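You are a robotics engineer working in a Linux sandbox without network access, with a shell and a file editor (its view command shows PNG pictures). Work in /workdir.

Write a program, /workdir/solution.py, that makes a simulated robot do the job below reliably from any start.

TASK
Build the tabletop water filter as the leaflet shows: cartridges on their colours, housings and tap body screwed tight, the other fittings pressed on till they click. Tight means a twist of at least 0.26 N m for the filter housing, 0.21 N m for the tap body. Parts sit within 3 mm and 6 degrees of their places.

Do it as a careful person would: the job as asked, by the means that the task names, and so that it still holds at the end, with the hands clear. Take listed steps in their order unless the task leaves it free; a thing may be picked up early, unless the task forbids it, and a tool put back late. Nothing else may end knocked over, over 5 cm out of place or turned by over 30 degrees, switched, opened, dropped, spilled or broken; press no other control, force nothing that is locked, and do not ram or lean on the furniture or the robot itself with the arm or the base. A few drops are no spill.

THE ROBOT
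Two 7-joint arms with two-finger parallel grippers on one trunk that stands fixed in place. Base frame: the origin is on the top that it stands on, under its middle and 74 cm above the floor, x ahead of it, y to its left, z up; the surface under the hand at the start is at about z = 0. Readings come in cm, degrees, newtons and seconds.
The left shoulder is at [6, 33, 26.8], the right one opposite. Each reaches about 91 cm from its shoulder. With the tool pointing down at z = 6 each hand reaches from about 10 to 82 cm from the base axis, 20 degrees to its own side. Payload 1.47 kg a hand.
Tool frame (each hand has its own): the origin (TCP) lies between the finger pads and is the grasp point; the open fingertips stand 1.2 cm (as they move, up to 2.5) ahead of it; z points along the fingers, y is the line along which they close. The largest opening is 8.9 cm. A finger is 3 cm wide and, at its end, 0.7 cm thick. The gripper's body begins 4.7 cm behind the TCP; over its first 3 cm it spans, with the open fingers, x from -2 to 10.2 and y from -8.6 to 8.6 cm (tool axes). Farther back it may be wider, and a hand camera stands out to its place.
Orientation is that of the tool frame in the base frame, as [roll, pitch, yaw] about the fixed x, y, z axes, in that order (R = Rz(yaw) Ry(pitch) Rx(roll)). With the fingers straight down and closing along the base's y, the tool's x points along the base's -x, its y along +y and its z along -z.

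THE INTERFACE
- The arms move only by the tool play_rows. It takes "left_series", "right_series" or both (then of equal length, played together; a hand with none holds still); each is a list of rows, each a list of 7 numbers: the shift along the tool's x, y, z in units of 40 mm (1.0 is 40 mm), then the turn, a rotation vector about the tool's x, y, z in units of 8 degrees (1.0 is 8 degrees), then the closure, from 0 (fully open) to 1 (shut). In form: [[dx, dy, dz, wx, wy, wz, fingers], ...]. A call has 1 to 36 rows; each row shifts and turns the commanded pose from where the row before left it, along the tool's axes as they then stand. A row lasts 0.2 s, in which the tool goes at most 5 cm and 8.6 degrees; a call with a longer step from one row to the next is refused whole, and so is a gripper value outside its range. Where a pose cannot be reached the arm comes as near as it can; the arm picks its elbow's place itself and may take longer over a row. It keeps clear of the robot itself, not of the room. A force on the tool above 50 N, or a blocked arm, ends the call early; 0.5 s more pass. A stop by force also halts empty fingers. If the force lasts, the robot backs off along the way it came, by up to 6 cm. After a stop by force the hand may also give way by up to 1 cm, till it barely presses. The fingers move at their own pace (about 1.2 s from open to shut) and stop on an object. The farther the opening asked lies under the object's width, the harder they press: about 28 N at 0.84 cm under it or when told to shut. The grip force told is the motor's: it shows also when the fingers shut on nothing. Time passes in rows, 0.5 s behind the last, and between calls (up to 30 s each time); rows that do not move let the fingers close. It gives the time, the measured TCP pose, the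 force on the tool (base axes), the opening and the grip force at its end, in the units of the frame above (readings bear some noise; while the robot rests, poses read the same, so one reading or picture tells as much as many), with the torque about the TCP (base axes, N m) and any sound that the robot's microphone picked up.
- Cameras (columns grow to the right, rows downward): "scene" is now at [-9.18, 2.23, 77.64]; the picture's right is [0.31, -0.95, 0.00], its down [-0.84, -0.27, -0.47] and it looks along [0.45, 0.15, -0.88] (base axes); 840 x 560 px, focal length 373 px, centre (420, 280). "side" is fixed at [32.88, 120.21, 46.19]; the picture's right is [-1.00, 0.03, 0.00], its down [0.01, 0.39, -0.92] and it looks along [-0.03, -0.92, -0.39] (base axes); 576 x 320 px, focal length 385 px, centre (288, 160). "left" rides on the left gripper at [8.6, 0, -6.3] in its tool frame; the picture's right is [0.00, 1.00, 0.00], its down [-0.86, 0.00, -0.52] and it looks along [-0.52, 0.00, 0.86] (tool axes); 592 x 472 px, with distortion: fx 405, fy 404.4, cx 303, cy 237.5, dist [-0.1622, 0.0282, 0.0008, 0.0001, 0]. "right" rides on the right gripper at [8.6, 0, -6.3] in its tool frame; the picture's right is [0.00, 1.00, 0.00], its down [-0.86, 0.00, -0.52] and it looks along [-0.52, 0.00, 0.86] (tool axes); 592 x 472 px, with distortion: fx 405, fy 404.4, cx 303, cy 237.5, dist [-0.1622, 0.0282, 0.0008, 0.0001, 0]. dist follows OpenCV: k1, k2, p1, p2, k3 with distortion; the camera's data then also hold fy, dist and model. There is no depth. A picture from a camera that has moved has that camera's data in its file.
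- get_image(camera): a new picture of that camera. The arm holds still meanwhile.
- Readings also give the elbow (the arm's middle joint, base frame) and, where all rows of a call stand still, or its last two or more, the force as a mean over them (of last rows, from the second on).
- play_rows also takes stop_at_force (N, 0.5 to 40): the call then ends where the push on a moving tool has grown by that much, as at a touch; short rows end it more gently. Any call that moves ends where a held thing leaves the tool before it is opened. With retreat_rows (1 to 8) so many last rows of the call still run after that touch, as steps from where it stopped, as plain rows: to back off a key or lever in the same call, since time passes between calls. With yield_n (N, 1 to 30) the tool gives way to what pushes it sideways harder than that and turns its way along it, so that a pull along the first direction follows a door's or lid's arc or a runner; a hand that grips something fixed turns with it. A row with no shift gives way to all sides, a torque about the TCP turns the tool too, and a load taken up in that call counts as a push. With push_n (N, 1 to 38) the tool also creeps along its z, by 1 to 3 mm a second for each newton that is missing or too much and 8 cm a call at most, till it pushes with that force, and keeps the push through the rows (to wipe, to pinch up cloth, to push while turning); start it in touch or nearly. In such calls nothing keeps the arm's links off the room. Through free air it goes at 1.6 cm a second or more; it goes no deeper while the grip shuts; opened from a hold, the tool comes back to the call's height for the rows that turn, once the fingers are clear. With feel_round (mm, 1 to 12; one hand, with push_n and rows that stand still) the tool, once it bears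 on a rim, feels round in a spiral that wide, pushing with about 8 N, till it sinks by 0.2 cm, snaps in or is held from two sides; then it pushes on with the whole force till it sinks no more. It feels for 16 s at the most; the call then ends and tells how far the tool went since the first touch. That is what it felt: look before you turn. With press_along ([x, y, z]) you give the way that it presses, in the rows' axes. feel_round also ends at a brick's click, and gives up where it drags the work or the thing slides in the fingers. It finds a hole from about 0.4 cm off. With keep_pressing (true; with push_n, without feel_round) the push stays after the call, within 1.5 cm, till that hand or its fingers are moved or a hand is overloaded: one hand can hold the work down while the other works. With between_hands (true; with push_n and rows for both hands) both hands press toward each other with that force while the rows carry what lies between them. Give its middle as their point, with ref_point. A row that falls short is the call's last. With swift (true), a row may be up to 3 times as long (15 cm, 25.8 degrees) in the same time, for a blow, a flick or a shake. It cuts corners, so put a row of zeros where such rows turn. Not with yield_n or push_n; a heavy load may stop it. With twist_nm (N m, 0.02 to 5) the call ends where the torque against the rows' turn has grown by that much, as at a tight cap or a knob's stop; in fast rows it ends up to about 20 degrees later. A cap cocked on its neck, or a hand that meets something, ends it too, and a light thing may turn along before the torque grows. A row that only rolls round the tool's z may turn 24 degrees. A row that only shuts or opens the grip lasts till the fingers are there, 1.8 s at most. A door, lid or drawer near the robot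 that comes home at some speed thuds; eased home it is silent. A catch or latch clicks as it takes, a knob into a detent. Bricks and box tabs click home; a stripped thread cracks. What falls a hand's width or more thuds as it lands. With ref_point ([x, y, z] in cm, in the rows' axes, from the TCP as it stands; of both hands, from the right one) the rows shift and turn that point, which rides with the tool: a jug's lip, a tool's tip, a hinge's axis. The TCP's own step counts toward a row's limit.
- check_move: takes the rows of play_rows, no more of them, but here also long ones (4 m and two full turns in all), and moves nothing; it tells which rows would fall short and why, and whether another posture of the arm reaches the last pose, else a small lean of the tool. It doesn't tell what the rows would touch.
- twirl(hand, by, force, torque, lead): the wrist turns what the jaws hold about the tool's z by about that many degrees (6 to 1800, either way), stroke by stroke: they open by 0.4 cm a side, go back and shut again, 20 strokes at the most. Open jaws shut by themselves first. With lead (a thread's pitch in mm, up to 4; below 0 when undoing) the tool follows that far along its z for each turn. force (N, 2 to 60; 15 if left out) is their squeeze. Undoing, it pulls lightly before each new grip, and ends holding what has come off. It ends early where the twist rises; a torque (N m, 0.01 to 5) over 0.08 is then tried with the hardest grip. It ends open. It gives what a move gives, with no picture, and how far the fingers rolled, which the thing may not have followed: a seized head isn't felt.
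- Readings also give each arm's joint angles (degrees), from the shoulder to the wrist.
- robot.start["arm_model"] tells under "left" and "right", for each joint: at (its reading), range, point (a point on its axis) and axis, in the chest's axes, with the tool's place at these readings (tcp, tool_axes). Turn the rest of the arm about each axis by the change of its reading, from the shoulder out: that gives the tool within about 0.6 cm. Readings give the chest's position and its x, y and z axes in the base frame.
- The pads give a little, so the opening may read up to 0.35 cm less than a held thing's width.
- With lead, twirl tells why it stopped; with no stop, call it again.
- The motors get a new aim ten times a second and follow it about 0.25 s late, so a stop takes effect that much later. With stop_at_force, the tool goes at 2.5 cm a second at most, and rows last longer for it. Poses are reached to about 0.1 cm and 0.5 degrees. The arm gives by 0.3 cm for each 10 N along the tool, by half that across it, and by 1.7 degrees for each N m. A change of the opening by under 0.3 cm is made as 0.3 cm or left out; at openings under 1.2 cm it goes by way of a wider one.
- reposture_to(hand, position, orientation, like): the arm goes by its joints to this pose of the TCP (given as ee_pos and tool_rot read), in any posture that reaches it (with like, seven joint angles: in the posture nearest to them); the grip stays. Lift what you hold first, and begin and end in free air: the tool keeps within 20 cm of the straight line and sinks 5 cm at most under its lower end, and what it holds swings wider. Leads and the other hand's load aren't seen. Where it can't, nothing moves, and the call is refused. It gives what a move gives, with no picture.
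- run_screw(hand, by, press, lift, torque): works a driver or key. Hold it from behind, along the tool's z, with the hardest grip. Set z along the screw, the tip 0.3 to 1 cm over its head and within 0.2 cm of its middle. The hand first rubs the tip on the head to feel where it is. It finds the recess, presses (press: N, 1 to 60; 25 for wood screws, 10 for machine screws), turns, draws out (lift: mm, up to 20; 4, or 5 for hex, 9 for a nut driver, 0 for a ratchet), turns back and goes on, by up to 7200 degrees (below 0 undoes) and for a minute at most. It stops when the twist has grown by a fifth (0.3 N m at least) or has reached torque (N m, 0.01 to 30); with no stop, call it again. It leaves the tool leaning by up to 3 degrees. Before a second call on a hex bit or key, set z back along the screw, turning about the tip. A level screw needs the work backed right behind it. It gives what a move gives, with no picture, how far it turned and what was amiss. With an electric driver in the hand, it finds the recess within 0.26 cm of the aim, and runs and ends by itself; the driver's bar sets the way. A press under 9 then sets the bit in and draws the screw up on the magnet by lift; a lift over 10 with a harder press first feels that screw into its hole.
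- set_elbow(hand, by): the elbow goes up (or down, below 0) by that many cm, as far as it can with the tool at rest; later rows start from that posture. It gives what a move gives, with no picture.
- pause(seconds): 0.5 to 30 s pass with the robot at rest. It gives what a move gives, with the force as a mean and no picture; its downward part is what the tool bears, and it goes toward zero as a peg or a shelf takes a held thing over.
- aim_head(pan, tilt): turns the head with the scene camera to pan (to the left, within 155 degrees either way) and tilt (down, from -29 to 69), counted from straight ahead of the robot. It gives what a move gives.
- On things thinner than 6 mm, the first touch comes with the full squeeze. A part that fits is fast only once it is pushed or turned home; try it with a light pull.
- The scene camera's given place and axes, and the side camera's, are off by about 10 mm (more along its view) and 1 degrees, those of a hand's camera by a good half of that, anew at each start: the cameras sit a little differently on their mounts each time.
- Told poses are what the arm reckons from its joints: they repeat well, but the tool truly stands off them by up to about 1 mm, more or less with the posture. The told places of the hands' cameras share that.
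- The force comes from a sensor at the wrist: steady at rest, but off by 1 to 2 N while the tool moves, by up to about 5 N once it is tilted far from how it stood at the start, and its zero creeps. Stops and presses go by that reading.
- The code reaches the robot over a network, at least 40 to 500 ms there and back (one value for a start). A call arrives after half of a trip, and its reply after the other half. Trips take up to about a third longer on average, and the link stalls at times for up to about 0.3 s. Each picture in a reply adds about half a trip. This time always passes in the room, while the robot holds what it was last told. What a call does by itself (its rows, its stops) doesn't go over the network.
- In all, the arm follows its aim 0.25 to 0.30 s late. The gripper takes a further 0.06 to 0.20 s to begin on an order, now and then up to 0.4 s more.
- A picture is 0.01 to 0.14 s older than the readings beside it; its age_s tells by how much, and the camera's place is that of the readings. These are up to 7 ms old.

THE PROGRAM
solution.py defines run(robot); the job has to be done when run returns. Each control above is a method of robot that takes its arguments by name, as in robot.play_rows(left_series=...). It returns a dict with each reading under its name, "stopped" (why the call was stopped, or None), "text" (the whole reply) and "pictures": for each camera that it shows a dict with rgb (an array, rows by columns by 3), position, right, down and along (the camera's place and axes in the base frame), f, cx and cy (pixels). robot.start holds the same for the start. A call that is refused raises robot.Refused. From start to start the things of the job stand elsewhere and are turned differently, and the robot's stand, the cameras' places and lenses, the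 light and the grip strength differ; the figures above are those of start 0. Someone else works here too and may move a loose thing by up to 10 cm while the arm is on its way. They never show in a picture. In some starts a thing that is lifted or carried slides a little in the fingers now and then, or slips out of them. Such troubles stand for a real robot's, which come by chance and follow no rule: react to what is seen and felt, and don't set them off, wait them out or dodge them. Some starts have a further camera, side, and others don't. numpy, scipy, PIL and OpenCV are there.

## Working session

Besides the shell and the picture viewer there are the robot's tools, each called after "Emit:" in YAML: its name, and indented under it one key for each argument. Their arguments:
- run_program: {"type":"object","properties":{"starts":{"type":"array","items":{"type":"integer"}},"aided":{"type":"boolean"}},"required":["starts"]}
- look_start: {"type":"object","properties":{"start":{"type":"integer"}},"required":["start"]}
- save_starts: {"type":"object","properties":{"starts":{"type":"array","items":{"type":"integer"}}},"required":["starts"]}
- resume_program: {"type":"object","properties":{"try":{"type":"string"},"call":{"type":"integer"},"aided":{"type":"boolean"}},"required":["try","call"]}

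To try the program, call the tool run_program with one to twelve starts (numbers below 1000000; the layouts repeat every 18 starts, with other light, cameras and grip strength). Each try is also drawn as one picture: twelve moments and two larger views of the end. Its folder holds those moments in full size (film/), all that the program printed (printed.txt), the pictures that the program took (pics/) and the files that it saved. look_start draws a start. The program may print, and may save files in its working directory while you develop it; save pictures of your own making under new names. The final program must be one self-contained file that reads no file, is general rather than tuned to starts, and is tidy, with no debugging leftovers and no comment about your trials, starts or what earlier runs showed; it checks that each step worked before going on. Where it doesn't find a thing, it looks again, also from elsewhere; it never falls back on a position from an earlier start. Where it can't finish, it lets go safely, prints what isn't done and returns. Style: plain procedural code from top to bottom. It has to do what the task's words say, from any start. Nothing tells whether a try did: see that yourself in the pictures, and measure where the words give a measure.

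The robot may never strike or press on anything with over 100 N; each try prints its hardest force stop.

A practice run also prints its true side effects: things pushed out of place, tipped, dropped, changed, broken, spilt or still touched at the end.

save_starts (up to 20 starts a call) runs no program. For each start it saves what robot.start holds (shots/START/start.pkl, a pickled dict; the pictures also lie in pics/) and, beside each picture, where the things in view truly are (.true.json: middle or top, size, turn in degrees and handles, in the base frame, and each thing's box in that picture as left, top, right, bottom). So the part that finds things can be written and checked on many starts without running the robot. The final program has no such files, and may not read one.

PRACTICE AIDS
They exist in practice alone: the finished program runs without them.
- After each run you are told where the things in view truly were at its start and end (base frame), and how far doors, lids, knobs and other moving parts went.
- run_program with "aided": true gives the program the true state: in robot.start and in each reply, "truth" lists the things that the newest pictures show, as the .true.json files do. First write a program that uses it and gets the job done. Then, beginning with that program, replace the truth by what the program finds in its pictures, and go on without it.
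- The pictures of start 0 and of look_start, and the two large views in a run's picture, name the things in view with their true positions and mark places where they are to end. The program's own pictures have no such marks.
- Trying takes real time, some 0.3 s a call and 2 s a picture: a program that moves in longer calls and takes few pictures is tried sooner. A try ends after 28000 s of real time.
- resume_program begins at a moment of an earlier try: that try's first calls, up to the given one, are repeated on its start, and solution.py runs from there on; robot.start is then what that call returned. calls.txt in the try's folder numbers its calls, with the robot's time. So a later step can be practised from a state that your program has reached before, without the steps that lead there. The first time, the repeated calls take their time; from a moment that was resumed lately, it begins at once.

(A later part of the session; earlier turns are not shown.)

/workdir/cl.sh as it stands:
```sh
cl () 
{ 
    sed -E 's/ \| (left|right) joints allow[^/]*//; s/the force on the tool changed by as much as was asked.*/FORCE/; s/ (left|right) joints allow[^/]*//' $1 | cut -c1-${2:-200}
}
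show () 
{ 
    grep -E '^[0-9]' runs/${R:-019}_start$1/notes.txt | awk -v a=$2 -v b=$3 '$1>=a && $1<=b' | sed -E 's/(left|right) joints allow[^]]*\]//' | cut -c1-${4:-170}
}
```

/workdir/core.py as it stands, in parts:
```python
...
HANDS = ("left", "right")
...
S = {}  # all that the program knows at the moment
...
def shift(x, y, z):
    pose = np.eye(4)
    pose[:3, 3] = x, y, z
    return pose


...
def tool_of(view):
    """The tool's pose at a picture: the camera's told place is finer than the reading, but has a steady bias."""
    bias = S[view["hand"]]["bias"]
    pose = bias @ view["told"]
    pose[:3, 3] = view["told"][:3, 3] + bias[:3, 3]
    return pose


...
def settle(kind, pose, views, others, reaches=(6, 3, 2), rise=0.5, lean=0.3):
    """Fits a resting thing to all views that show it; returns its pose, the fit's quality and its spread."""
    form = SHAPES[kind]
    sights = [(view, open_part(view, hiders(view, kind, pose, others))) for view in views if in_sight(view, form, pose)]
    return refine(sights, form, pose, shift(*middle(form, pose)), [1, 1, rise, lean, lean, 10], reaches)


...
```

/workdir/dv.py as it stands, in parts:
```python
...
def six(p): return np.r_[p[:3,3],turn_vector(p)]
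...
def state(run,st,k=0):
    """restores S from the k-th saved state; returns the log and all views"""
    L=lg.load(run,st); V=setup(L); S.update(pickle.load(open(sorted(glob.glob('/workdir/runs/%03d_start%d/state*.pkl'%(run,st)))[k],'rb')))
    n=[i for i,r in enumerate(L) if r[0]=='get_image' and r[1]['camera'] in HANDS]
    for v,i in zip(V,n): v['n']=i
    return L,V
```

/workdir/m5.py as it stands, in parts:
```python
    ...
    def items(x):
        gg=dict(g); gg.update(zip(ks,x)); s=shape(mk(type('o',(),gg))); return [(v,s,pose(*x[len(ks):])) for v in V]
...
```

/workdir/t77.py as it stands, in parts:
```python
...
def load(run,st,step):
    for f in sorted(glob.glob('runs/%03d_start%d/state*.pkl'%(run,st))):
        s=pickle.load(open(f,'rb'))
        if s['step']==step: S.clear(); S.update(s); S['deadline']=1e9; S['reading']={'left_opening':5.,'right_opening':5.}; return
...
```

```bash
cd /workdir && cat src/40_shapes.py src/60_find.py
```

```text
# ---------------------------------------------------------------- the shapes of things
# A solid is (colour, corner points, core line); a shape is a set of convex solids.

def rod(colour, start, end, radius, end_radius=None, sides=36):
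    start, end = np.array(start, float), np.array(end, float)
    axis = (end - start) / np.linalg.norm(end - start)
    across = np.cross(axis, (0, 1, 0) if abs(axis[1]) < 0.9 else (1, 0, 0))
    across /= np.linalg.norm(across)
    angles = np.arange(sides)[:, None] * 2 * np.pi / sides
    circle = np.cos(angles) * across + np.sin(angles) * np.cross(axis, across)
    return colour, np.vstack([start + radius * circle, end + (end_radius or radius) * circle]), (start, end)


def lathe(*sections, at=(0, 0)):
    """Upright round solids, each given as (colour, bottom, top, radius[, radius at the top])."""
    return [rod(colour, (*at, bottom), (*at, top), *radii) for colour, bottom, top, *radii in sections]


def block(colour, low, high):
    corners = np.array([(x, y, z) for x in (low[0], high[0]) for y in (low[1], high[1]) for z in (low[2], high[2])], float)
    middle, half = corners.mean(axis=0), np.ptp(corners, axis=0) / 2
    along = np.where(half == half.max(), half - np.median(half), 0)
    return colour, corners, (middle - along, middle + along)


def hoop(colour, inner, outer, bottom, top, at=(0, 0), count=12):
    solids = []
    for k in range(count):
        rays = np.array([heading(360 * (k + part) / count) for part in np.linspace(0, 1, 4)])
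        corners = np.vstack([rays * radius + (*at, z) for radius in (inner, outer) for z in (bottom, top)])
        solids.append((colour, corners, (corners[0], corners[3])))
    return solids


def frame(colour, length, width, wall, bottom, top, at=(0, 0)):
    (x, y), a, b = at, length / 2, width / 2
    return ([block(colour, (x - a, y + k, bottom), (x + a, y + k + wall, top)) for k in (-b, b - wall)]
            + [block(colour, (x + k, y - b, bottom), (x + k + wall, y + b, top)) for k in (-a, a - wall)])


def beneath(solid, depth):
    """The solid, to be drawn before whatever stands on it."""
    return solid[0], solid[1], (np.array([0.0, 0.0, -depth]), np.array([0.0, 0.0, -depth - 1]))


def shape(solids):
    points = np.vstack([solid[1] for solid in solids])
    ends = np.cumsum([len(solid[1]) for solid in solids])
    middle = (points.min(axis=0) + points.max(axis=0)) / 2
    return {"points": points, "spans": list(zip(np.r_[0, ends[:-1]], ends)), "middle": middle,
            "colours": [solid[0] for solid in solids], "cores": np.array([solid[2] for solid in solids], float),
            "radius": np.linalg.norm(points - middle, axis=1).max()}


def cartridge_shape(colour, pleats):
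    return shape(lathe(("hole", -0.01, 0, 0.65), (colour, 0, 1.6, 1.9), (pleats, 1.6, 7.6, 1.8),
                       (colour, 7.6, 9.2, 1.9), ("hole", 9.2, 9.21, 0.65)))


def elbow_shape(colour):
    return shape(lathe(("hole", -0.01, 0, 0.55), (colour, 0, 3.1, 0.9), (colour, 3.1, 3.4, 0.9, 0.65))
                 + [rod(colour, (0, -0.6, 2.5), (0, -1.9, 2.5), 0.7), rod("white", (0, -1.9, 2.5), (0, -2.2, 2.5), 0.6)])


def mineral_shape(*top):
    return shape(lathe(("hole", -0.01, 0, 0.52), ("pink", 0, 2.4, 1.6), ("white", 2.4, 6.4, 1.61),
                       ("pink", 6.4, 7.8, 1.6), ("pink", 7.8, 8.4, 1.6, 1.07), *top))


def knob_shape(side):
    return shape(lathe(("hole", -0.01, 0, 0.52), (side, 0, 1.95, 1.4), ("blue", 1.95, 2.24, 1.4, 1.12)))


def spout_shape():
    bend = [(3.35 - 3.35 * np.cos(a), 0, 7.0 + 3.35 * np.sin(a)) for a in np.radians(np.arange(0, 181, 15))]
    path = [(0, 0, 2.6)] + bend + [(6.7, 0, 6.15)]
    return shape(lathe(("chrome", 0, 2.2, 0.98), ("chrome", 2.2, 2.6, 0.98, 0.6))
                 + [rod("chrome", a, b, 0.6, sides=16) for a, b in zip(path, path[1:])]
                 + lathe(("black", 5.1, 6.15, 0.65), at=(6.7, 0)))


TOP, DECK = 3.8, 3.75  # heights of the base's marks and of its deck
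SOCKETS = {"yellow": (-11.9, 3.3), "black": (-3.4, 3.3), "green": (5.1, 3.3)}
STUBS = {"red": (-13.9, -4.2), "orange": (-9.4, -4.2), "grey": (-4.4, -4.2), "blue": (0.6, -4.2), "pink": (12.93, 3.3)}
STUD, WELL_FRAME = (5.6, -4.2), (12.3, -4.02)
PEGS = [(4.0, 8.45), (-9.0, 8.55), (-9.0, -0.4), (-9.55, -8.4), (-4.05, -8.4)]  # on the right tray, the spout's first


def base_marks():
    solids = []
    for colour, at in STUBS.items():
        solids += [beneath(lathe((colour, TOP, TOP + 0.02, 1.19), at=at)[0], 100)]
        solids += lathe(("white", TOP, TOP + 1.2, 0.5), ("white", TOP + 1.2, TOP + 1.32, 0.5, 0.4), at=at)
    for colour, (x, y) in SOCKETS.items():
        solids += [beneath(block(colour, (x - 2.98, -0.94, TOP), (x + 2.98, 0.14, TOP + 0.02)), 100),
                   beneath(lathe((colour, TOP, TOP + 0.05, 2.1), at=(x, y))[0], 100)]
        solids += hoop("white", 2.1, 2.34, TOP, TOP + 1.3, (x, y))
        solids += lathe((colour, TOP, TOP + 2.15, 0.6), (colour, TOP + 2.15, TOP + 2.35, 0.6, 0.4), at=(x, y))
    return (solids + lathe(("yellow", TOP, TOP + 1.55, 0.58), at=STUD)
            + frame("deck", 7.4, 6.4, 0.3, TOP, TOP + 0.5, WELL_FRAME))


def tray_shape(fittings):
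    corners = np.array([(*(heading(a)[:2] * 1.3 + np.sign(heading(a)[:2]) * 11.35), z)
                        for a in np.arange(5, 360, 10) for z in (0, 0.5)])
    rim = [beneath(solid, 100) for solid in frame("tray", 25.1, 25.1, 0.4, 0.5, 0.8)]
    return shape([beneath(("tray", corners, None), 200)] + rim + fittings)


def grid_shape(bottom):
    slits = [block("hole", (x - 0.19, -2.08, 1.41), (x + 0.19, 2.08, 1.42)) for x in 0.68 * np.arange(-3.5, 4)]
    plate = block("black", (-2.83, -2.36, bottom), (2.83, 2.36, 1.42))
    return shape([beneath(plate, 50)] + [beneath(slit, 25) for slit in slits]
                 + lathe(("black", 1.42, 2.62, 0.62), ("rim", 2.62, 2.63, 0.57), at=(2.06, 0)))


def finger_shape(width):
    tip, solids = fingertip(width) - 0.2, []
    for side in (-1, 1):
        for colour, back, thick, ahead in (("finger", 3.8, 0.72, 0), ("deck", 7.0, 1.1, 0.9), ("deck", 9.0, 3.5, 4.5)):
            inner, outer = sorted((side * width / 2, side * (width / 2 + thick)))
            solids.append(block(colour, (-1.45, inner, tip - back), (1.45, outer, tip - ahead)))
    return shape(solids)


SHAPES = {  # a held thing is seen from so near that more of its edges show
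    "base": shape([beneath(block("deck", (-16.4, -7.7, 0), (16.6, 7.3, DECK)), 200)] + base_marks()),
    "marks": shape(base_marks()),
    "socket": shape(lathe(("white", 0.4, 1.35, 2.3))),
    "ring tray": tray_shape([block("tray", (-11.8, y - 0.25, 0.5), (11.8, y + 0.25, 1.2)) for y in (-10.05, -7.65)]),
    "peg tray": tray_shape([block("tray", (6.45, y - 0.25, 0.5), (11.05, y + 0.25, 1.2)) for y in (-9.7, -8.1)]
                           + lathe(("grey", 0.5, 5.55, 0.69), at=(10.7, 8.55))
                           + [lathe(("grey", 0.5, 1.55, 0.48), at=at)[0] for at in PEGS]),
    "ring": shape(hoop("red", 2.49, 2.8, 0, 0.42, count=24)),
    "yellow cartridge": cartridge_shape("yellow", "pleats"),
    "black cartridge": cartridge_shape("black", "black"),
    "green cartridge": cartridge_shape("green", "pleats"),
    "housing": shape(lathe(("blue", 0, 1.35, 2.78), ("clear", 1.35, 7.3, 2.7), ("blue", 7.3, 9.65, 2.8),
                           ("blue", 9.65, 10.2, 2.8, 2.1))),
    "drip well": shape(frame("grey", 6.54, 5.54, 0.3, 0, 1.56) + frame("rim", 6.55, 5.55, 0.19, 1.69, 1.74)
                       + [beneath(block("grey", (-3.27, -2.77, 0), (3.27, 2.77, 0.1)), 50)]),
    "tap washer": shape(lathe(("black", 0, 0.07, 1.83, 1.9), ("black", 0.07, 0.53, 1.9), ("black", 0.53, 0.6, 1.9, 1.83),
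                              ("bore", 0.61, 0.62, 0.66))),
    "mineral cartridge": mineral_shape(),
    "held mineral cartridge": mineral_shape(("face", 8.4, 8.41, 1.07)),
    "drip grid": grid_shape(0),
    "seated drip grid": grid_shape(1.4),
    "tap body": shape(lathe(("hole", -0.01, 0, 0.7), ("chrome", 0, 4.63, 1.4), ("chrome", 4.63, 5.0, 1.4, 1.07),
                            ("yellow", 5.0, 6.3, 0.5))),
    "flow knob": knob_shape("blue"),
    "held flow knob": knob_shape("ribs"),
    "gauge": shape(lathe(("hole", -0.01, 0, 0.52), ("yellow", 0, 1.8, 0.88), ("chrome", 1.8, 3.25, 2.0),
                         ("chrome", 3.25, 3.41, 2.0, 1.89), ("face", 3.41, 3.42, 1.89))),
    "orange elbow": elbow_shape("orange"),
    "red elbow": elbow_shape("red"),
    "spout": spout_shape(),
}

# ---------------------------------------------------------------- finding things

def resting(kind, tilt, spin=0):
    """A thing's rest on the ground, spun about its own axis and then tipped over toward +x."""
    pose = turn((0, 1, 0), tilt) @ turn(UP, spin)
    return shift(*-middle(SHAPES[kind], pose)[:2], -lowest(kind, pose)) @ pose


def lowest(kind, pose):
    return carry(pose, SHAPES[kind]["points"])[:, 2].min()


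STANDING, LYING, ELBOW_LYING = [(0, 0)], [(90, 0)], [(90, 6), (90, 174)]
LOOKS = {  # a telling colour, where on the thing it is, the size of that patch, and the rests as tilt and spin
    "base": ("green", (*SOCKETS["green"], TOP), 1.2, STANDING),
    "housing": ("blue", (0, 0, 9), 1.5, STANDING + LYING),
    "green cartridge": ("green", (0, 0, 8.6), 1.0, STANDING + LYING),
    "yellow cartridge": ("yellow", (0, 0, 8.6), 1.0, STANDING + LYING),
    "mineral cartridge": ("pink", (0, 0, 7.4), 0.8, STANDING + LYING),
    "ring": ("red", (0, 0, 0.2), 2.1, STANDING),
    "red elbow": ("red", (0, 0, 2), 0.7, STANDING + ELBOW_LYING),
    "orange elbow": ("orange", (0, 0, 2), 0.7, STANDING + ELBOW_LYING),
    "flow knob": ("blue", (0, 0, 1.8), 0.8, STANDING),
    "gauge": ("white", (0, 0, 3.4), 1.0, STANDING),
    "drip grid": ("black", (0, 0, 1.4), 1.5, STANDING),
    "black cartridge": ("black", (0, 0, 7), 1.2, STANDING + LYING),
    "tap washer": ("black", (0, 0, 0.5), 1.0, STANDING),
    "tap body": ("yellow", (0, 0, 5.7), 0.4, STANDING + LYING),
    "drip well": ("grey", (0, 0, 1.0), 2.0, STANDING),
    "spout": ("black", (6.7, 0, 5.6), 0.5, [(93, 91), (93, -91)]),
}
FALLEN = {  # the same for further rests that a fall may leave
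    "housing": ("blue", (0, 0, 0.7), 1.5, [(180, 0)]),
    "mineral cartridge": ("pink", (0, 0, 1), 0.8, [(180, 0)]),
    "flow knob": ("blue", (0, 0, 1.1), 0.8, LYING + [(180, 0)]),
    "gauge": ("yellow", (0, 0, 0.8), 0.5, LYING + [(58, 0), (180, 0)]),
    "red elbow": ("red", (0, 0, 1), 0.7, [(180, 0)]),
    "orange elbow": ("orange", (0, 0, 1), 0.7, [(180, 0)]),
}
GROUNDS = {"ring": 1.0, "tap washer": 1.0, "base": 0.0}  # first guesses of the height at which things rest
FAIR, GOOD = 0.36, 0.47  # the least quality of a fit that counts as a find, and that ends a search early
FLAT = {"base", "ring tray", "peg tray"}  # other things stand on these
ROUND = {"housing", "green cartridge", "yellow cartridge", "black cartridge", "mineral cartridge", "ring",
         "flow knob", "gauge", "tap washer", "tap body"}


def upright(pose):
    return pose[2, 2] > 0.9


def share_map(view, colour):
    """The chance of a colour all over the picture, at half its size."""
    if "shares" not in view:
        small = cv2.resize(view["image"], (WIDTH // 2, HEIGHT // 2), interpolation=cv2.INTER_AREA)
        small = np.minimum(small / S[view["hand"]]["white"], 255).astype(int) // 4
        codes, where = np.unique(small @ (4096, 64, 1), return_inverse=True)
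        table = colour_shares(np.stack([codes // 4096, codes // 64 % 64, codes % 64], axis=1) * 4 + 2)
        view["shares"] = (table * 255).astype(np.uint8), where.reshape(small.shape[:2]).astype(np.uint16)
    table, where = view["shares"]
    return table[where, list(COLOURS).index(colour)] / np.float32(255)


def hiders(view, kind, pose, things):
    """Those of the things that are nearer to the camera than this one."""
    eye = camera(view)[:3, 3]
    distance = np.linalg.norm(middle(SHAPES[kind], pose) - eye)
    return [(SHAPES[thing["kind"]], thing["pose"]) for thing in things if thing["kind"] not in FLAT
            and (kind in FLAT or np.linalg.norm(middle(SHAPES[thing["kind"]], thing["pose"]) - eye) < distance)]


def edge_maps(view, low, high):
    """For a window of the picture: the strength of its edges in eight directions."""
    window = view["image"][low[1]:high[1], low[0]:high[0]].astype(np.float32)
    dx, dy = (cv2.Sobel(window, -1, *order, scale=0.25) for order in ((1, 0), (0, 1)))
    xx, xy, yy = ((a * b).sum(axis=2) for a, b in ((dx, dx), (dx, dy), (dy, dy)))
    sharp = (xx + yy) / ((window.mean(axis=2) + 30) * 0.16) ** 2
    strength = sharp / (1 + sharp)
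    return np.array([cv2.dilate(strength * ((c * c * xx + 2 * c * s * xy + s * s * yy) / (xx + yy + 1e-3)) ** 6, None)
                     for c, s, _ in map(heading, np.arange(8) * 22.5)], np.float32)


def slide(view, mask, form, poses, reach):
    """Slides each pose's outline over the picture by up to reach pixels; returns the best score and pose of each."""
    outlines = []
    for pose in poses:
        points, normals, colours = outline(view, form, before(view, pose), 110)
        outlines.append((project(view, before(view, pose), points), normals, colours))
    every = np.vstack([spots for spots, _, _ in outlines])
    if len(every) < 20:
        return []
    low, high = (every.min(axis=0) - reach - 6).astype(int), (every.max(axis=0) + reach + 7).astype(int)
    inner_low, inner_high = np.maximum(low, 0), np.minimum(high, (WIDTH, HEIGHT))
    window = np.s_[inner_low[1]:inner_high[1], inner_low[0]:inner_high[0]]
    border = [(inner_low[k] - low[k], high[k] - inner_high[k]) for k in (1, 0)]
    strengths = np.pad(edge_maps(view, inner_low, inner_high) * mask[window], [(0, 0)] + border)
    shown = np.pad(mask[window], border).ravel()
    names = [colour for colour in set(form["colours"]) if colour in COLOURS]
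    shares = np.array([np.pad(cv2.resize(share_map(view, colour), (WIDTH, HEIGHT))[window], border) for colour in names]
                      + [np.full(strengths.shape[1:], 0.4, np.float32)]).ravel()
    stride, size, wide = max(2, int(reach / 14)), shown.size, strengths.shape[2]
    moves = np.stack(np.meshgrid(*[np.arange(-int(reach), int(reach) + 1, stride)] * 2), axis=-1).reshape(-1, 2)
    results = []
    for pose, (spots, normals, colours) in zip(poses, outlines):
        on, inside = ((np.round(spots - low - k * normals).astype(int) @ (1, wide))[:, None] + moves @ (1, wide)
                      for k in (0, 2))
        direction = np.round(np.arctan2(normals[:, 1], normals[:, 0]) * 8 / np.pi).astype(int) % 8
        layer = np.array([names.index(colour) if colour in names else len(names) for colour in colours], int)
        suits = np.minimum(0.15 + 1.5 * shares[inside + size * layer[:, None]], 1)
        scores = (strengths.ravel()[on + size * direction[:, None]] * suits).sum(axis=0) / (
            0.7 * shown[on].sum(axis=0) + 0.3 * len(spots) + 5)
        centre = middle(form, pose)
        pixel = project(view, before(view, pose), form["middle"]) + moves[scores.argmax()]
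        results.append((scores.max(), shift(*(on_level(view, pixel[None], centre[2])[0] - centre)) @ pose))
    return results


def settle(kind, pose, views, others, reaches=(6, 3, 2), rise=0.5, lean=0.3):
    """Fits a resting thing to all views that show it; returns its pose, the fit's quality and its spread."""
    form = SHAPES[kind]
    sights = [(view, open_part(view, hiders(view, kind, pose, others))) for view in views if in_sight(view, form, pose)]
    return refine(sights, form, pose, shift(*middle(form, pose)), [1, 1, rise, lean, lean, 10], reaches)


def best_variant(kind, pose, views, others, reaches=(6, 3, 2), rise=0.5, lean=0.3):
    """Fits a thing, also in those poses that are easily mistaken for this one; returns the best quality and pose."""
    variants, centre = [pose], shift(*middle(SHAPES[kind], pose))
    if kind == "drip grid" or kind in ROUND and not upright(pose):
        variants.append(centre @ turn(UP, 180) @ inverse(centre) @ pose)
    if kind.endswith("elbow") and not upright(pose):
        variants += [pose @ turn(UP, roll) for roll in (-25, 25)]
    if kind == "drip grid":
        variants += [variant @ shift(slot, 0, 0) for variant in variants for slot in (-0.68, 0.68)]
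    fits = [settle(kind, variant, views, others, reaches, rise, lean) for variant in variants]
    pose, quality, _ = max(fits, key=lambda fit: fit[1] * (1.03 if fit is fits[0] else 1))
    return quality, pose


def patches(colour, size, view, mask):
    """Where the picture shows patches of a colour of about that size: (strength, pixel) pairs. Wide ones are weaker."""
    blur = size * view["focal"] / 2 / (camera(view)[2, 3] * 1.1)
    share = cv2.GaussianBlur(share_map(view, colour) * mask[::2, ::2], (0, 0), blur)
    strength = share - 0.7 * np.minimum(cv2.blur(share_map(view, colour), (int(10 * blur) | 1,) * 2), share)
    span = 2 * int(blur) + 3
    rows, columns = np.nonzero((share >= cv2.dilate(share, np.ones((span, span), np.uint8))) & (share > 0.025))
    return [(strength[row, column], np.array([column, row]) * 2.0) for row, column in zip(rows, columns)]


def leads(looks, views, known):
    """The views and pixels on the table that may show such a thing, the likeliest first and at most two for a spot."""
    (colour, key, size, _), found, spots = looks, [], []
    for view in views:
        found += [(strength / (1 + np.linalg.norm(pixel - (WIDTH / 2, HEIGHT / 2)) / 600), view, pixel)
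                  for strength, pixel in patches(colour, size, view, open_part(view, known))]
    for _, view, pixel in sorted(found, key=lambda lead: -lead[0]):
        low, high = (on_level(view, pixel[None], height)[0] for height in (1, key[2]))
        if (on_ground(S["table"], low) or on_ground(S["table"], high)) and sum(
                np.linalg.norm(low - spot) < 2.5 for spot in spots) < 2:
            spots.append(low)
            yield view, pixel


def doubts(kind, pose):
    """How often a thing of the kind could not be had at just this place."""
    return sum(other == kind and np.linalg.norm(middle(SHAPES[kind], pose) - middle(SHAPES[kind], place)) < 0.8
               for other, place in S["doubts"])


def weighed(kind, quality, pose):
    """A find as a (quality, pose) pair; at a doubtful place it only counts when there is no other."""
    return min(quality, FAIR + (quality - FAIR) * 0.25 ** doubts(kind, pose)), pose


def search(kind, looks, views, others, count=1, deck=False):
    """Looks for things of a kind that are not among the others, with deck also on the base: (quality, pose) pairs."""
    form, (_, key, size, rests) = SHAPES[kind], looks
    known = [(SHAPES["marks" if deck and thing["kind"] == "base" else thing["kind"]], thing["pose"])
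             for thing in others if thing["kind"] not in TRAYS]
    found, heights = [], height_map(others)
    for view, pixel in islice(leads(looks, views, known), 20 * count * (1 + deck)):
        sure = [{"kind": kind, "pose": pose} for quality, pose in found if quality > 0.55]
        if len(sure) >= count:
            break
        if not pick(open_part(view, [(form, thing["pose"]) for thing in sure], False), pixel):
            continue
        results = []
        for (tilt, spin), ground in product(rests, [GROUNDS.get(kind, 0.25), DECK][:1 + deck]):
            step = 360 if kind in ROUND and tilt % 180 == 0 else 6 if kind == "base" else 12
            poses = [placed(0, 0, ground, yaw) @ resting(kind, tilt, spin) for yaw in range(0, 360, step)]
            spot = on_level(view, pixel[None], carry(poses[0], np.array(key))[2])[0]
            if ground < DECK or DECK in supports(kind, spot):
                poses = [shift(*(spot - carry(pose, np.array(key)))) @ pose for pose in poses]
                reach = (1.2 + 1.2 * size) * view["focal"] / np.linalg.norm(spot - camera(view)[:3, 3])
                mask = open_part(view, hiders(view, kind, poses[0], others + sure))
                results += sorted(slide(view, mask, form, poses, reach), key=lambda result: -result[0])[:2]
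        for score, pose in sorted(results, key=lambda result: -result[0])[:3]:
            if score > 0.22:
                pose = settle(kind, pose, [view], others + sure, (5, 3), 0.01)[0]
                quality, pose = best_variant(kind, pose, views, others + sure, lean=6 if deck else 0.3)
                if on_ground(S["table"], middle(form, pose)):
                    sunk = np.mean(heights[cells(carry(pose, form["points"]))] > lowest(kind, pose) + 1)
                    found.append(weighed(kind, quality * (0.7 if deck and sunk > 0.2 else 1), pose))
        found = best_apart(form, found)
    return found[:count + deck]


def tumbled(kind, pose, views, others):
    """The quality and pose of a thing that may lean on something in any way, about where the given pose puts it."""
    form, centre, starts = SHAPES[kind], middle(SHAPES[kind], pose), []
    steepest = 170 if kind in FALLEN or kind in ("tap body", "spout") else 45 if kind == "tap washer" else 100
    poses = [placed(*centre[:2], supports(kind, centre)[0], yaw) @ resting(kind, tilt, spin)
             for tilt in range(18, steepest, 18)
             for yaw in np.arange(0, 360, 20 / np.sin(np.radians(tilt)))
             for spin in range(0, 360, 360 if kind in ROUND else 30)]
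    sights = [(view, open_part(view, hiders(view, kind, pose, others)), view["focal"] / middle(form, before(view, pose))[2])
              for view in views if in_sight(view, form, pose)]
    sights.sort(key=lambda sight:
                -sight[2] * pick(sight[1], project(sight[0], before(sight[0], pose), form["points"])).mean() ** 2)
    for view, mask, scale in sights[:2]:
        starts += sorted(slide(view, mask, form, poses, 1.3 * scale), key=lambda result: -result[0])[:7]
    fits = [settle(kind, start, views, others, (10, 6, 4, 2, 2), 0.5, 8) for _, start in starts]
    fits = [fit for fit in fits if fit[0][2, 2] > np.cos(np.radians(steepest + 10))]
    pose, quality, _ = max(fits, key=lambda fit: fit[1], default=(pose, 0, None))
    return weighed(kind, quality / 1.1, pose)


def best_apart(form, found):
    """The finds from best to worst, without those that overlap a better one."""
    kept = []
    for quality, pose in sorted(found, key=lambda find: -find[0]):
        if all(np.linalg.norm(middle(form, pose) - middle(form, other)) > 4.5 for _, other in kept):
            kept.append((quality, pose))
    return kept
```

```bash
cd /workdir && cat > t120.py <<'E'
from dv import *
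L,V=state(24,316,1)
for i in list(range(46,50))+list(range(86,99))+list(range(126,134)):
    n,kw,r,_=L[i]
    if n=='get_image' or isinstance(r,str): continue
    h='left' if i<60 else 'right'
    print(i,n,np.array(r[h+'_ee_pos']),np.array(r[h+'_tool_rot']),'F',np.array(r[h+'_contact_force']),'T',np.array(r[h+'_torque']),r[h+'_opening'],(r['stopped'] or '')[:30])
for h in HANDS: print(h,{k:(six(v) if k=='mount' else None) for k,v in S[h].items() if k in('mount',)}, list(S[h]))
E
python3 t120.py; cat src/20_arm.py | sed -n 1,400p | grep -nE "def |^[A-Z]" | head -80
```

```text
46 play_rows [27.85 40.52  7.63] [179.9 -14.9 138.7] F [-0.3 -0.2 -0.4] T [ 0.04 -0.01 -0.03] 2.44 
48 play_rows [27.88 40.5   4.01] [179.9 -14.9 141.7] F [-0.3 -0.4  0.5] T [ 0.04 -0.05 -0.02] 2.44 stopped in row 11 (left hand):
49 play_rows [27.9  40.5   4.04] [-179.8  -15.4  141.6] F [-0.5 -0.3  1.1] T [ 0.04 -0.03 -0.04] 0.4 
86 reposture_to [22.41  5.69 44.04] [-179.7    0.    67.2] F [-0.1  0.  -0.4] T [ 0.   -0.02  0.02] 8.89 
87 reposture_to [27.19 27.61 14.13] [179.8   0.1  19.5] F [-0.2  0.1 -0.4] T [-0.01 -0.02  0.  ] 8.89 
88 play_rows [27.16 27.81  7.31] [180.    0.1  19.7] F [ 0.  -0.1 -0.4] T [0.01 0.   0.01] 2.4 
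90 play_rows [27.41 28.    4.07] [-179.9    0.    23. ] F [ 0.1 -0.2  0.3] T [0.03 0.   0.  ] 2.4 stopped in row 11 (right hand)
91 play_rows [27.38 27.88  7.22] [-179.9    0.    23. ] F [-0.1  0.  -0.4] T [ 0.   -0.02  0.01] 2.4 
92 play_rows [26.13 27.76  7.29] [180.   -0.3  -7.1] F [ 0.   0.  -0.3] T [0.01 0.   0.01] 2.4 
94 play_rows [26.08 27.95  4.03] [180.   -0.3  -8. ] F [ 0.  -0.2  0.5] T [ 0.   -0.01  0.01] 2.4 stopped in row 11 (right hand)
95 play_rows [26.05 27.9   6.34] [180.   -0.3  -8. ] F [-0.1  0.  -0.4] T [-0.01 -0.03  0.01] 2.4 
96 play_rows [28.73 29.55  7.39] [-179.7    0.2   71.4] F [ 0.   0.  -0.2] T [0.   0.   0.01] 2.4 
98 play_rows [28.87 29.28  4.03] [179.7  -0.7  74.4] F [ 0.   0.3 -0.1] T [-0.02  0.    0.01] 2.4 stopped in row 12 (right hand)
126 play_rows [24.45 30.18  4.3 ] [-179.9  -14.8   91.3] F [ 0.2 -0.3  0.1] T [-0.12 -0.13 -0.02] 2.4 stopped in row 11 (right hand)
127 play_rows [24.38 30.13  6.64] [-179.9  -14.8   91.3] F [-0.5  0.2 -0.2] T [-0.03 -0.06 -0.01] 2.4 
128 play_rows [28.75 28.64  7.62] [180.  -15.3  50.9] F [-0.1  0.1 -0.1] T [ 0.   -0.02  0.  ] 2.4 
130 play_rows [28.26 28.69  4.03] [-179.6  -14.9   48.8] F [-0.4 -0.5  2.5] T [0.01 0.05 0.02] 2.4 
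131 play_rows [28.26 28.69  4.03] [-179.6  -14.9   48.8] F [-0.1  0.2  0.8] T [0.   0.01 0.  ] 2.4 
132 play_rows [28.35 28.75  4.32] [-179.6  -15.1   48.6] F [0.4 0.1 4. ] T [ 0.   -0.03 -0.04] 0.4 
133 play_rows [28.33 28.78 15.53] [-179.7  -14.7   48.8] F [-0.1  0.3 -0.1] T [-0.04 -0.01  0.  ] 0.33 
left {'mount': array([  8.26,  -0.08,  -5.64, -24.88, -23.86,  87.01])} ['at', 'range', 'rest', 'points', 'axes', 'cross', 'grip', 'load', 'zero', 'mount', 'bias', 'finger margin', 'white', 'parked', 'held']
right {'mount': array([  8.01,  -0.55,  -5.81, -24.87, -24.7 ,  87.02])} ['at', 'range', 'rest', 'points', 'axes', 'cross', 'grip', 'load', 'zero', 'mount', 'bias', 'finger margin', 'white', 'parked']
4:def read_pose(hand):
10:def tool(hand):
15:def joints(hand):
19:def opening(hand):
23:def felt(hand):
28:def tare(hand):
32:def fingertip(width):
37:def learn_arms(start):
54:def forward(hand, angles):
68:def solve(hand, angles, goal, rounds=6):
84:def joint_margin(hand, angles):
89:def arm_balls(hand, angles):
113:MARGINS = ((1, 2.2), (1, 0.9), (0.2, 0.4), (-0.4, 0.6))  # room from the robot, and more from its arms; the roomiest first
114:LAST_MARGIN = (-1.2, 0.4)  # for a planned way that the arms' real postures have narrowed
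115:MAST = np.array([[0, 0, 2, 6.8], [0, 0, 6, 6.5], [0, 0, 10, 6.0], [5, 0, 10.5, 3.5]]
120:def gripper_points(width):
139:def hand_points(width, load=None):
143:def standing_balls(hand, angles):
151:def self_gap(hand, angles, points, others):
```

```bash
cd /workdir && cat src/50_see.py
```

```text
# ---------------------------------------------------------------- seeing

WIDTH, HEIGHT = 720, 560  # of a picture without its distortion
MOUNT = np.array([[0, -0.8558, -0.5173, 8.62], [1, 0, 0, 0], [0, -0.5173, 0.8558, -6.35], [0, 0, 0, 1]])

COLOURS = {  # hue, saturation, its spread along and across, brightness, its spread as a logarithm
    "red": (1, 0.62, 0.16, 0.06, 0.50, 0.6), "orange": (24, 0.80, 0.10, 0.05, 0.58, 0.6),
    "yellow": (43, 0.78, 0.14, 0.06, 0.52, 0.7), "green": (141, 0.54, 0.14, 0.07, 0.35, 0.8),
    "blue": (220, 0.65, 0.14, 0.06, 0.42, 0.8), "pink": (-21, 0.44, 0.09, 0.05, 0.52, 0.6),
    "wood": (31, 0.46, 0.10, 0.04, 0.48, 0.5), "tray": (214, 0.14, 0.045, 0.035, 0.32, 0.4),
    "black": (20, 0.05, 0.14, 0.10, 0.12, 0.55), "grey": (20, 0.01, 0.06, 0.04, 0.33, 0.35),
    "white": (30, 0.04, 0.08, 0.05, 0.74, 0.28)}
WOOD = (1.3, 1.0, 0.685)  # red, green and blue of the table in white light
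CONTRAST = {"black": -1, "hole": -1, "finger": -1, "white": 1, "rim": 1}  # darker or lighter than what is beside it


def colour_shares(pixels):
    """For pixels (..., 3), the chance of each of COLOURS (..., 11)."""
    red, green, blue = np.moveaxis(np.asarray(pixels, np.float32), -1, 0)[..., None]
    value = np.maximum(np.maximum(red, green), blue) + 3
    a, b = (red - (green + blue) / 2) / value, (green - blue) * 0.866 / value
    stretch = (value - 3 - np.minimum(np.minimum(red, green), blue)) / value / (np.hypot(a, b) + 1e-6)
    a, b = a * stretch, b * stretch
    hue, saturation, along, across, light, spread = np.array(list(COLOURS.values()), np.float32).T
    cos, sin = np.cos(np.radians(hue)), np.sin(np.radians(hue))
    miss = (((a * cos + b * sin - saturation) / along) ** 2 + ((b * cos - a * sin) / across) ** 2
            + ((np.log(value / 255) - np.log(light)) / spread) ** 2)
    chance = (1 + miss / 8) ** -4
    return chance / (chance.sum(axis=-1, keepdims=True) + 0.02)


def make_view(hand, picture):
    lens = np.array([[picture["f"], 0, picture["cx"]], [0, picture["fy"], picture["cy"]], [0, 0, 1]])
    pinhole = np.array([[picture["f"], 0, WIDTH / 2], [0, picture["f"], HEIGHT / 2], [0, 0, 1]])
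    x, y = cv2.initUndistortRectifyMap(lens, np.array(picture["dist"]), None, pinhole, (WIDTH, HEIGHT), cv2.CV_32FC1)
    rows, columns = picture["rgb"].shape[:2]
    image = cv2.GaussianBlur(cv2.remap(picture["rgb"], x, y, cv2.INTER_CUBIC, borderMode=cv2.BORDER_REPLICATE), (0, 0), 0.6)
    eye = shift(*picture["position"])
    eye[:3, :3] = Rotation.from_matrix(np.array([picture["right"], picture["down"], picture["along"]]).T).as_matrix()
    return {"hand": hand, "told": eye @ inverse(MOUNT), "read": read_pose(hand), "opening": opening(hand),
            "focal": picture["f"], "image": image, "filled": (x > 3) & (x < columns - 4) & (y > 3) & (y < rows - 4)}


def look(hand):
    view = make_view(hand, S["robot"].get_image(camera=hand)["pictures"][hand])
    S["views"] = S["views"][-19:] + [view]
    S["fine"][hand] = tool_of(view)
    return view


def tool_of(view):
    """The tool's pose at a picture: the camera's told place is finer than the reading, but has a steady bias."""
    bias = S[view["hand"]]["bias"]
    pose = bias @ view["told"]
    pose[:3, 3] = view["told"][:3, 3] + bias[:3, 3]
    return pose


def camera(view):
    return tool_of(view) @ S[view["hand"]]["mount"]


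def before(view, pose):
    """The pose in the camera's own frame."""
    return inverse(camera(view)) @ pose


def project(view, seen, points):
    """The pixels of a thing's points, given the thing's pose in the camera's frame."""
    points = carry(seen, points)
    return points[..., :2] / np.maximum(points[..., 2:], 0.5) * view["focal"] + (WIDTH / 2, HEIGHT / 2)


def on_level(view, pixels, height):
    """Where the pixels' rays meet a level plane."""
    eye = camera(view)
    rays = np.c_[(pixels - (WIDTH / 2, HEIGHT / 2)) / view["focal"], np.ones(len(pixels))] @ eye[:3, :3].T
    return eye[:3, 3] + rays * ((height - eye[2, 3]) / np.minimum(rays[:, 2:], -1e-3))


def pick(image, pixels):
    spots = np.round(pixels).astype(int)
    return image[np.clip(spots[..., 1], 0, image.shape[0] - 1), np.clip(spots[..., 0], 0, image.shape[1] - 1)]


def middle(form, pose):
    return carry(pose, form["middle"])


def in_sight(view, form, pose):
    seen = before(view, pose)
    depth = middle(form, seen)[2]
    off = np.abs(project(view, seen, form["middle"]) - (WIDTH / 2, HEIGHT / 2)) - (WIDTH / 2, HEIGHT / 2)
    return depth > 2 and off.max() < form["radius"] * view["focal"] / depth


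def paint(mask, view, form, seen, value):
    pixels = np.clip(project(view, seen, form["points"]), -3000, 3000).astype(np.int32)
    for first, last in form["spans"]:
        cv2.fillConvexPoly(mask, cv2.convexHull(pixels[first:last]), value)


def open_part(view, hiders=(), fingers=True):
    """The pixels that show neither the fingers nor any of the hiders (shape, pose)."""
    hidden = np.zeros((HEIGHT, WIDTH), np.uint8)
    if fingers:
        paint(hidden, view, finger_shape(view["opening"]), inverse(S[view["hand"]]["mount"]), 1)
        hidden = cv2.dilate(hidden, np.ones((S[view["hand"]]["finger margin"],) * 2, np.uint8))
    for form, pose in hiders:
        if in_sight(view, form, pose):
            paint(hidden, view, form, before(view, pose), 1)
    return view["filled"] & (cv2.dilate(hidden, np.ones((5, 5), np.uint8)) == 0)


def outline(view, form, seen, most=300):
    """Points on a shape's visible edges, their outward normals in the picture and the colours inside of them."""
    pixels = np.clip(project(view, seen, form["points"]), -3000, 3000).astype(np.float32)
    eye, start, run = inverse(seen)[:3, 3], form["cores"][:, 0], form["cores"][:, 1] - form["cores"][:, 0]
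    part = np.clip(((eye - start) * run).sum(axis=1) / ((run ** 2).sum(axis=1) + 1e-9), 0.002, 0.998)
    distance = np.linalg.norm(start + part[:, None] * run - eye, axis=1)
    labels, sides = np.zeros((HEIGHT, WIDTH), np.uint8), []
    for k in np.argsort(-distance):
        first, last = form["spans"][k]
        hull = cv2.convexHull(pixels[first:last], returnPoints=False).ravel() + first
        cv2.fillConvexPoly(labels, (pixels[hull] * 16).astype(np.int32), int(k + 1), shift=4)
        sides.append((hull, np.append(hull[1:], hull[0]), np.full(len(hull), k)))
    tail, head, solid = np.hstack(sides)
    step = pixels[head] - pixels[tail]
    length = np.linalg.norm(step, axis=1) + 1e-6
    total = np.cumsum(length)
    along = np.arange(0, total[-1], max(1.5, total[-1] / 12 / most))
    side = np.searchsorted(total, along)
    part = (1 - (total[side] - along) / length[side])[:, None]
    normals = step[side, ::-1] * (1, -1) / length[side, None]
    spots, solid = pixels[tail[side]] + part * step[side], solid[side]
    colours = np.array([""] + form["colours"])
    inner, outer = pick(labels, spots - 1.4 * normals), pick(labels, spots + 1.8 * normals)
    keep = np.flatnonzero((inner == solid + 1) & (colours[inner] != colours[outer]) & (colours[inner] != "deck")
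                          & (np.r_[np.inf, distance][outer] > distance[solid]) & pick(view["filled"], spots))
    keep = keep[np.linspace(0, len(keep) - 1, min(most, len(keep))).astype(int)]
    points = form["points"][tail[side]] * (1 - part) + form["points"][head[side]] * part
    return points[keep], normals[keep], colours[inner[keep]]


def edges(view, spots, normals, colours, reach):
    """Along each normal: where edges lie and how well each suits the colour inside of it."""
    steps = np.arange(-reach - 2, reach + 2.5)
    lines = (spots[:, None] + steps[:, None] * normals[:, None]).astype(np.float32)
    beside = (normals[:, None, ::-1] * (0.8, -0.8)).astype(np.float32)
    samples = sum(cv2.remap(view["image"], lines + k * beside, None, cv2.INTER_LINEAR).astype(np.float32)
                  for k in (-1, 1)) * (0.5 / S[view["hand"]]["white"])
    slope = np.linalg.norm(samples[:, 2:] - samples[:, :-2], axis=2)
    left, peak, right = slope[:, :-2], slope[:, 1:-1], slope[:, 2:]
    offsets = steps[2:-2] + np.clip(0.5 * (left - right) / np.minimum(left - 2 * peak + right, -1e-6), -0.5, 0.5)
    light = samples.mean(axis=2)
    sharp = (peak / (light[:, 2:-2] + 30) / 0.16) ** 2
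    contrast = np.array([CONTRAST.get(colour, 0) for colour in colours])[:, None]
    suits = np.where(contrast * (light[:, :-4] - light[:, 4:]) < 0, 0.1, 1.0)
    for k, colour in enumerate(list(COLOURS)[:6]):
        rows = colours == colour
        if rows.any():
            share = colour_shares(samples[rows])[..., k]
            suits[rows] = np.clip(0.25 + 2 * (share[:, :-4] - share[:, 4:]), 0.1, 1)
    return offsets, ((peak >= left) & (peak > right)) * suits * sharp / (1 + sharp)


def align(items, slack, reaches):
    """Finds the changes that lay shapes on the pictures' edges.

    An item is (view, mask, shape, a function from the changes to the shape's pose in the camera's frame).
    Returns the changes, their spread, and for each item how many points were seen and how many lie on an edge.
    """
    change, stiffness = np.zeros(len(slack)), np.diag(np.asarray(slack, float) ** -2)
    spread, tally = np.array(slack, float), np.zeros((len(items), 2))
    for reach in reaches:
        found = []
        for k, (view, mask, form, seen) in enumerate(items):
            points, normals, colours = outline(view, form, seen(change), 500 if form["radius"] > 10 else 250)
            spots = project(view, seen(change), points)
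            keep = pick(mask, spots)
            if keep.sum() > 5:
                points, normals, spots = points[keep], normals[keep], spots[keep]
                moves = [((project(view, seen(change + 1e-3 * step), points) - spots) * normals).sum(axis=1) / 1e-3
                         for step in np.eye(len(slack))]
                found.append((np.array(moves).T, *edges(view, spots, normals, colours[keep], reach), np.full(len(spots), k)))
        if not found:
            break
        moves, offsets, strengths, owner = (np.concatenate(column) for column in zip(*found))
        step = np.zeros(len(slack))
        for blur in np.geomspace(reach * 0.6, max(0.7, reach * 0.2), 7):
            pull = strengths * np.exp(-0.5 * ((offsets - (moves @ step)[:, None]) / blur) ** 2)
            total = pull.sum(axis=1)
            weighted = moves.T * (total / (total + 0.2) / blur ** 2 / 8)
            aim = (pull * offsets).sum(axis=1) / (total + 1e-9)
            step = np.linalg.solve(weighted @ moves + stiffness, weighted @ aim - stiffness @ change)
        change = change + step
        spread = np.sqrt(np.diag(np.linalg.inv(weighted @ moves + stiffness)))
        support = (strengths * np.exp(-0.5 * (offsets - (moves @ step)[:, None]) ** 2 / 1.2 ** 2)).max(axis=1)
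        tally = np.array([np.bincount(owner, weights, len(items)) for weights in (None, support)]).T
    return change, spread, tally


def refine(sights, form, pose, axes, slack, reaches=(8, 4, 2)):
    """Fits one thing to the (view, mask) sights; slack is its freedom along and about the given axes.

    Returns the pose, the share of its outline that lies on edges, and the spread of the result.
    """
    def changed(change):
        return nudged(axes, change) @ inverse(axes) @ pose

    items = [(view, mask, form, lambda change, back=inverse(camera(view)): back @ changed(change)) for view, mask in sights]
    change, spread, tally = align(items, slack, reaches)
    return changed(change), tally[:, 1].sum() / (tally[:, 0].sum() + 15), spread


def learn_cast(hand, views, spots, colour):
    """Finds the colour cast of a hand's camera from spots of a known colour, if enough of them are well exposed."""
    pixels = np.vstack([pick(view["image"], shown[pick(open_part(view), shown)]) + 1.0
                        for view in views for shown in [project(view, before(view, np.eye(4)), spots)]])
    casts = pixels / pixels[:, 1:2] / colour
    good = (np.abs(np.log(casts / S[hand]["white"])).max(axis=1) < 0.25) & (pixels.max(axis=1) < 245)
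    if good.sum() > 30:
        S[hand]["white"] = np.median(casts[good], axis=0).astype(np.float32)
        for view in views:
            view.pop("shares", None)


def mount_by_fingers(views):
    """A first guess of the camera's mount, from where the fingers show; they alone are dark in all pictures."""
    plain = {**views[-1], "image": np.max([view["image"] for view in views], axis=0)}
    form, guesses, across = finger_shape(plain["opening"]), [], np.linspace(-1.2, 1.2, 5)
    for offset in product(across, across, (-1.5, 0, 1.5)):
        def seen(change, start=MOUNT @ shift(*offset)):
            return inverse(nudged(np.eye(4), change) @ start)

        change, _, tally = align([(plain, plain["filled"], form, seen)], [1] * 3 + [0.01] * 3, (30, 15, 8, 4))
        guesses.append((tally[0, 1] / (tally[0, 0] + 15), inverse(seen(change))))
    return max(guesses, key=lambda guess: guess[0])[1]


def fit_mount(views, mount, base, slack, reaches):
    """Fits the camera's mount and the base together; returns both, and the quality of the base's fit."""
    def changed(change):
        return nudged(np.eye(4), change[:6]) @ mount

    bases = [(view, open_part(view), SHAPES["base"],
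              lambda change, pose=tool_of(view): inverse(pose @ changed(change)) @ nudged(base, change[6:]))
             for view in views if in_sight(view, SHAPES["base"], base)]
    fingers = [(view, view["filled"], finger_shape(view["opening"]), lambda change: inverse(changed(change)))
               for view in views[-4:]]
    change, _, tally = align(bases + fingers, slack, reaches)
    return changed(change), nudged(base, change[6:]), tally[:len(bases), 1].sum() / (tally[:len(bases), 0].sum() + 15)


def calibrate(hand, views, base):
    """Finds how the camera sits on the hand from pictures of the fingers and of the base; returns the base's pose."""
    S[hand]["bias"] = nudged(np.eye(4), np.median(
        [np.r_[view["read"][:3, 3] - view["told"][:3, 3], turn_vector(view["read"] @ inverse(view["told"]))]
         for view in views], axis=0))
    guess, fits = mount_by_fingers(views), []
    for offset in sorted(product((0, -1.2, 1.2, -2.4, 2.4), repeat=2), key=np.linalg.norm):
        *rough, _ = fit_mount(views, guess, shift(*offset, 0) @ base,
                              [0.3, 0.3, 0.3, 1, 1, 0.01, 0.8, 0.8, 0.05, 0.05, 0.05, 3], (22, 14, 10, 8, 6))
        fits.append(fit_mount(views, *rough, [0.3, 0.3, 0.3, 1, 1, 0.6, 0.3, 0.3, 0.05, 0.05, 0.05, 1], (6, 4, 4, 2, 2)))
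        if fits[-1][2] > 0.57:
            break
    S[hand]["mount"], base, _ = max(fits, key=lambda fit: fit[2])
    S[hand]["finger margin"] = 9
    note("calibrated", hand, max(fit[2] for fit in fits))
    return base
```

```bash
cd /workdir && . ./cl.sh; R=024 show 316 129 153 170; cat > t121.py <<'E'
from dv import *
core.note=lambda *a,**k:None
L,V=state(24,316,1)
vs={v['n']:v for v in V}
for n,at in ((47,(26.4,38.6)),(89,(26.4,30)),(93,(26.4,30)),(97,(26.4,30)),(101,(26.4,30)),(155,(26.4,21.4)),(159,(26.4,21.4))):
    v=vs[n]; p,q,sp=settle('ring',shift(*at,1.2),[v],[],(20,10,5,3,2),1,0.3)
    print(n,v['hand'],p[:3,3],'%.2f'%q,sp[:3], 'told-read',(tool_of(v)-v['read'])[:3,3])
for h in HANDS: print(h,six(S[h]['bias']))
for run,st in ((24,310),(24,312),(24,314),(24,320),(24,321),(24,322),(22,203),(22,214)):
    S.update(pickle.load(open(sorted(glob.glob('/workdir/runs/%03d_start%d/state*.pkl'%(run,st)))[0],'rb')))
    print(st,[S[h]['mount'][:3,3] for h in HANDS],[six(S[h]['bias'])[:3] for h in HANDS])
E
python3 t121.py; sed -n 1,36p src/20_arm.py
```

```text
129 308 see ring 0.66 [-0.34 0.18 0 0.13 0.04 -1.95] 1
130 311 down ring -0.07 [-0.03 -0.01 0.06 0.18 -0.02 0.16] None
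131 312 eased [0 0.10 0.90 0 0.03 0] [-0.03 -0.01 0.06 0.18 -0.02 0.16]
132 313 grip ring 0.40 25.8
136 319 held ring 0.75 [-0.30 -0.26 -0.09 -2.45 -2.29 -4.55] | 0.75 [-0.28 -0.22 -0.27 -3.76 -1.36 -3.02]
136 319 base base 0.68 195 [0.21 -0.06 0.16 0.01 -0.01 -0.15]
138 321 held ring 0.77 [0.07 -0.02 -0.05 -0.10 0.30 -1.33] | 0.78 [0.13 0 -0.16 -0.52 0.93 -1.26]
138 321 base base 0.68 195 [0.01 -0.02 0.01 0 -0.01 -0.04]
139 323 touch ring 0.08 [-0.03 -0.03] [-0.10 -0.20 -0.10 0.03 -0.02 0.01] 
142 327 base base 0.72 157 [0.02 0.03 0.01 0.01 0 0.02]
144 331 after ring 0.68 [0.04 -0.01 0.83 -10.9 -10.1 1.60] true None
147 342 bear ring right -0.18 0 [-0.70 -0.20 0.70 -0.03 -0.02 0.01]
148 343 wipe [-2.80 -2.60 8.40 -0.05 0.12 0.04]
151 345 base base 0.65 216 [-0.07 0.07 -0.04 0.02 0 0.13]
153 349 after ring 0.76 [0.02 -0.10 0.09 -1.05 -1.24 -1.87] true None
153 349 PLAN ring right True 0 0.08 0.80 0.80 [26.4 21.4 1.20]
47 left [26.46 38.53  1.23] 0.70 [0.01 0.02 0.04] told-read [-0.02 -0.03  0.01]
89 right [26.6  30.15  1.59] 0.73 [0.02 0.01 0.03] told-read [ 0.01 -0.01  0.02]
93 right [26.57 30.21  1.59] 0.70 [0.02 0.01 0.03] told-read [-0.03  0.02  0.02]
97 right [26.61 30.08  1.55] 0.73 [0.01 0.02 0.03] told-read [-0.02 -0.01 -0.  ]
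101 right [26.64 30.28  1.61] 0.70 [0.01 0.02 0.03] told-read [0.03 0.01 0.03]
155 right [26.39 21.64  1.54] 0.72 [0.02 0.01 0.03] told-read [-0.02  0.01  0.04]
159 right [26.47 21.64  1.53] 0.74 [0.01 0.02 0.03] told-read [-0.02  0.03  0.  ]
left [-0.01 -0.06  0.16 -0.02 -0.09  0.01]
right [-0.13 -0.06  0.03 -0.04 -0.05  0.08]
310 [array([ 8.53,  0.09, -6.17]), array([ 8.99, -0.  , -6.9 ])] [array([-0.03,  0.  ,  0.16]), array([-0.16,  0.07, -0.01])]
312 [array([ 7.56,  0.62, -6.08]), array([ 8.63,  0.18, -7.13])] [array([-0.01,  0.03,  0.13]), array([ 0.13, -0.08,  0.  ])]
314 [array([ 9.48,  0.22, -7.45]), array([ 9.04,  0.13, -6.53])] [array([0.01, 0.05, 0.14]), array([ 0.1 ,  0.17, -0.01])]
320 [array([ 8.78,  0.27, -7.4 ]), array([ 9.09,  0.08, -6.51])] [array([-0.03,  0.02,  0.15]), array([0.04, 0.13, 0.01])]
321 [array([ 8.77, -0.45, -6.93]), array([ 8.46, -0.24, -6.56])] [array([0.05, 0.01, 0.13]), array([ 0.14, -0.1 , -0.01])]
322 [array([ 8.24, -0.11, -5.79]), array([ 8.39,  0.01, -5.56])] [array([ 0.02, -0.01,  0.14]), array([-0.01, -0.12,  0.01])]
203 [array([ 8.51, -0.79, -6.03]), array([ 9.23,  0.56, -7.12])] [array([-0.01, -0.04,  0.12]), array([-0.14,  0.06, -0.01])]
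214 [array([ 9.06, -0.09, -6.62]), array([ 8.87,  0.03, -6.96])] [array([0.05, 0.02, 0.16]), array([ 0.18, -0.09, -0.01])]

# ---------------------------------------------------------------- the robot's shape

def read_pose(hand):
    pose = shift(*S["reading"][hand + "_ee_pos"])
    pose[:3, :3] = Rotation.from_euler("xyz", S["reading"][hand + "_tool_rot"], degrees=True).as_matrix()
    return pose


def tool(hand):
    """The tool's pose: by the newest picture if nothing has moved since, or else as read."""
    return S["fine"][hand] if hand in S["fine"] else read_pose(hand)


def joints(hand):
    return np.array(S["reading"][hand + "_joint angles"], float)


def opening(hand):
    return S["reading"][hand + "_opening"]


def felt(hand):
    """The force and the torque on the tool, beyond what was read when it was last tared."""
    return np.r_[S["reading"][hand + "_contact_force"], S["reading"][hand + "_torque"]] - S[hand]["zero"]


def tare(hand):
    S[hand]["zero"] = S[hand]["zero"] + felt(hand)


def fingertip(width):
    """How far the fingertips stand ahead of the TCP at this opening."""
    return np.sqrt(5.5 ** 2 - (width / 2 - 0.9) ** 2) - 3.0
```

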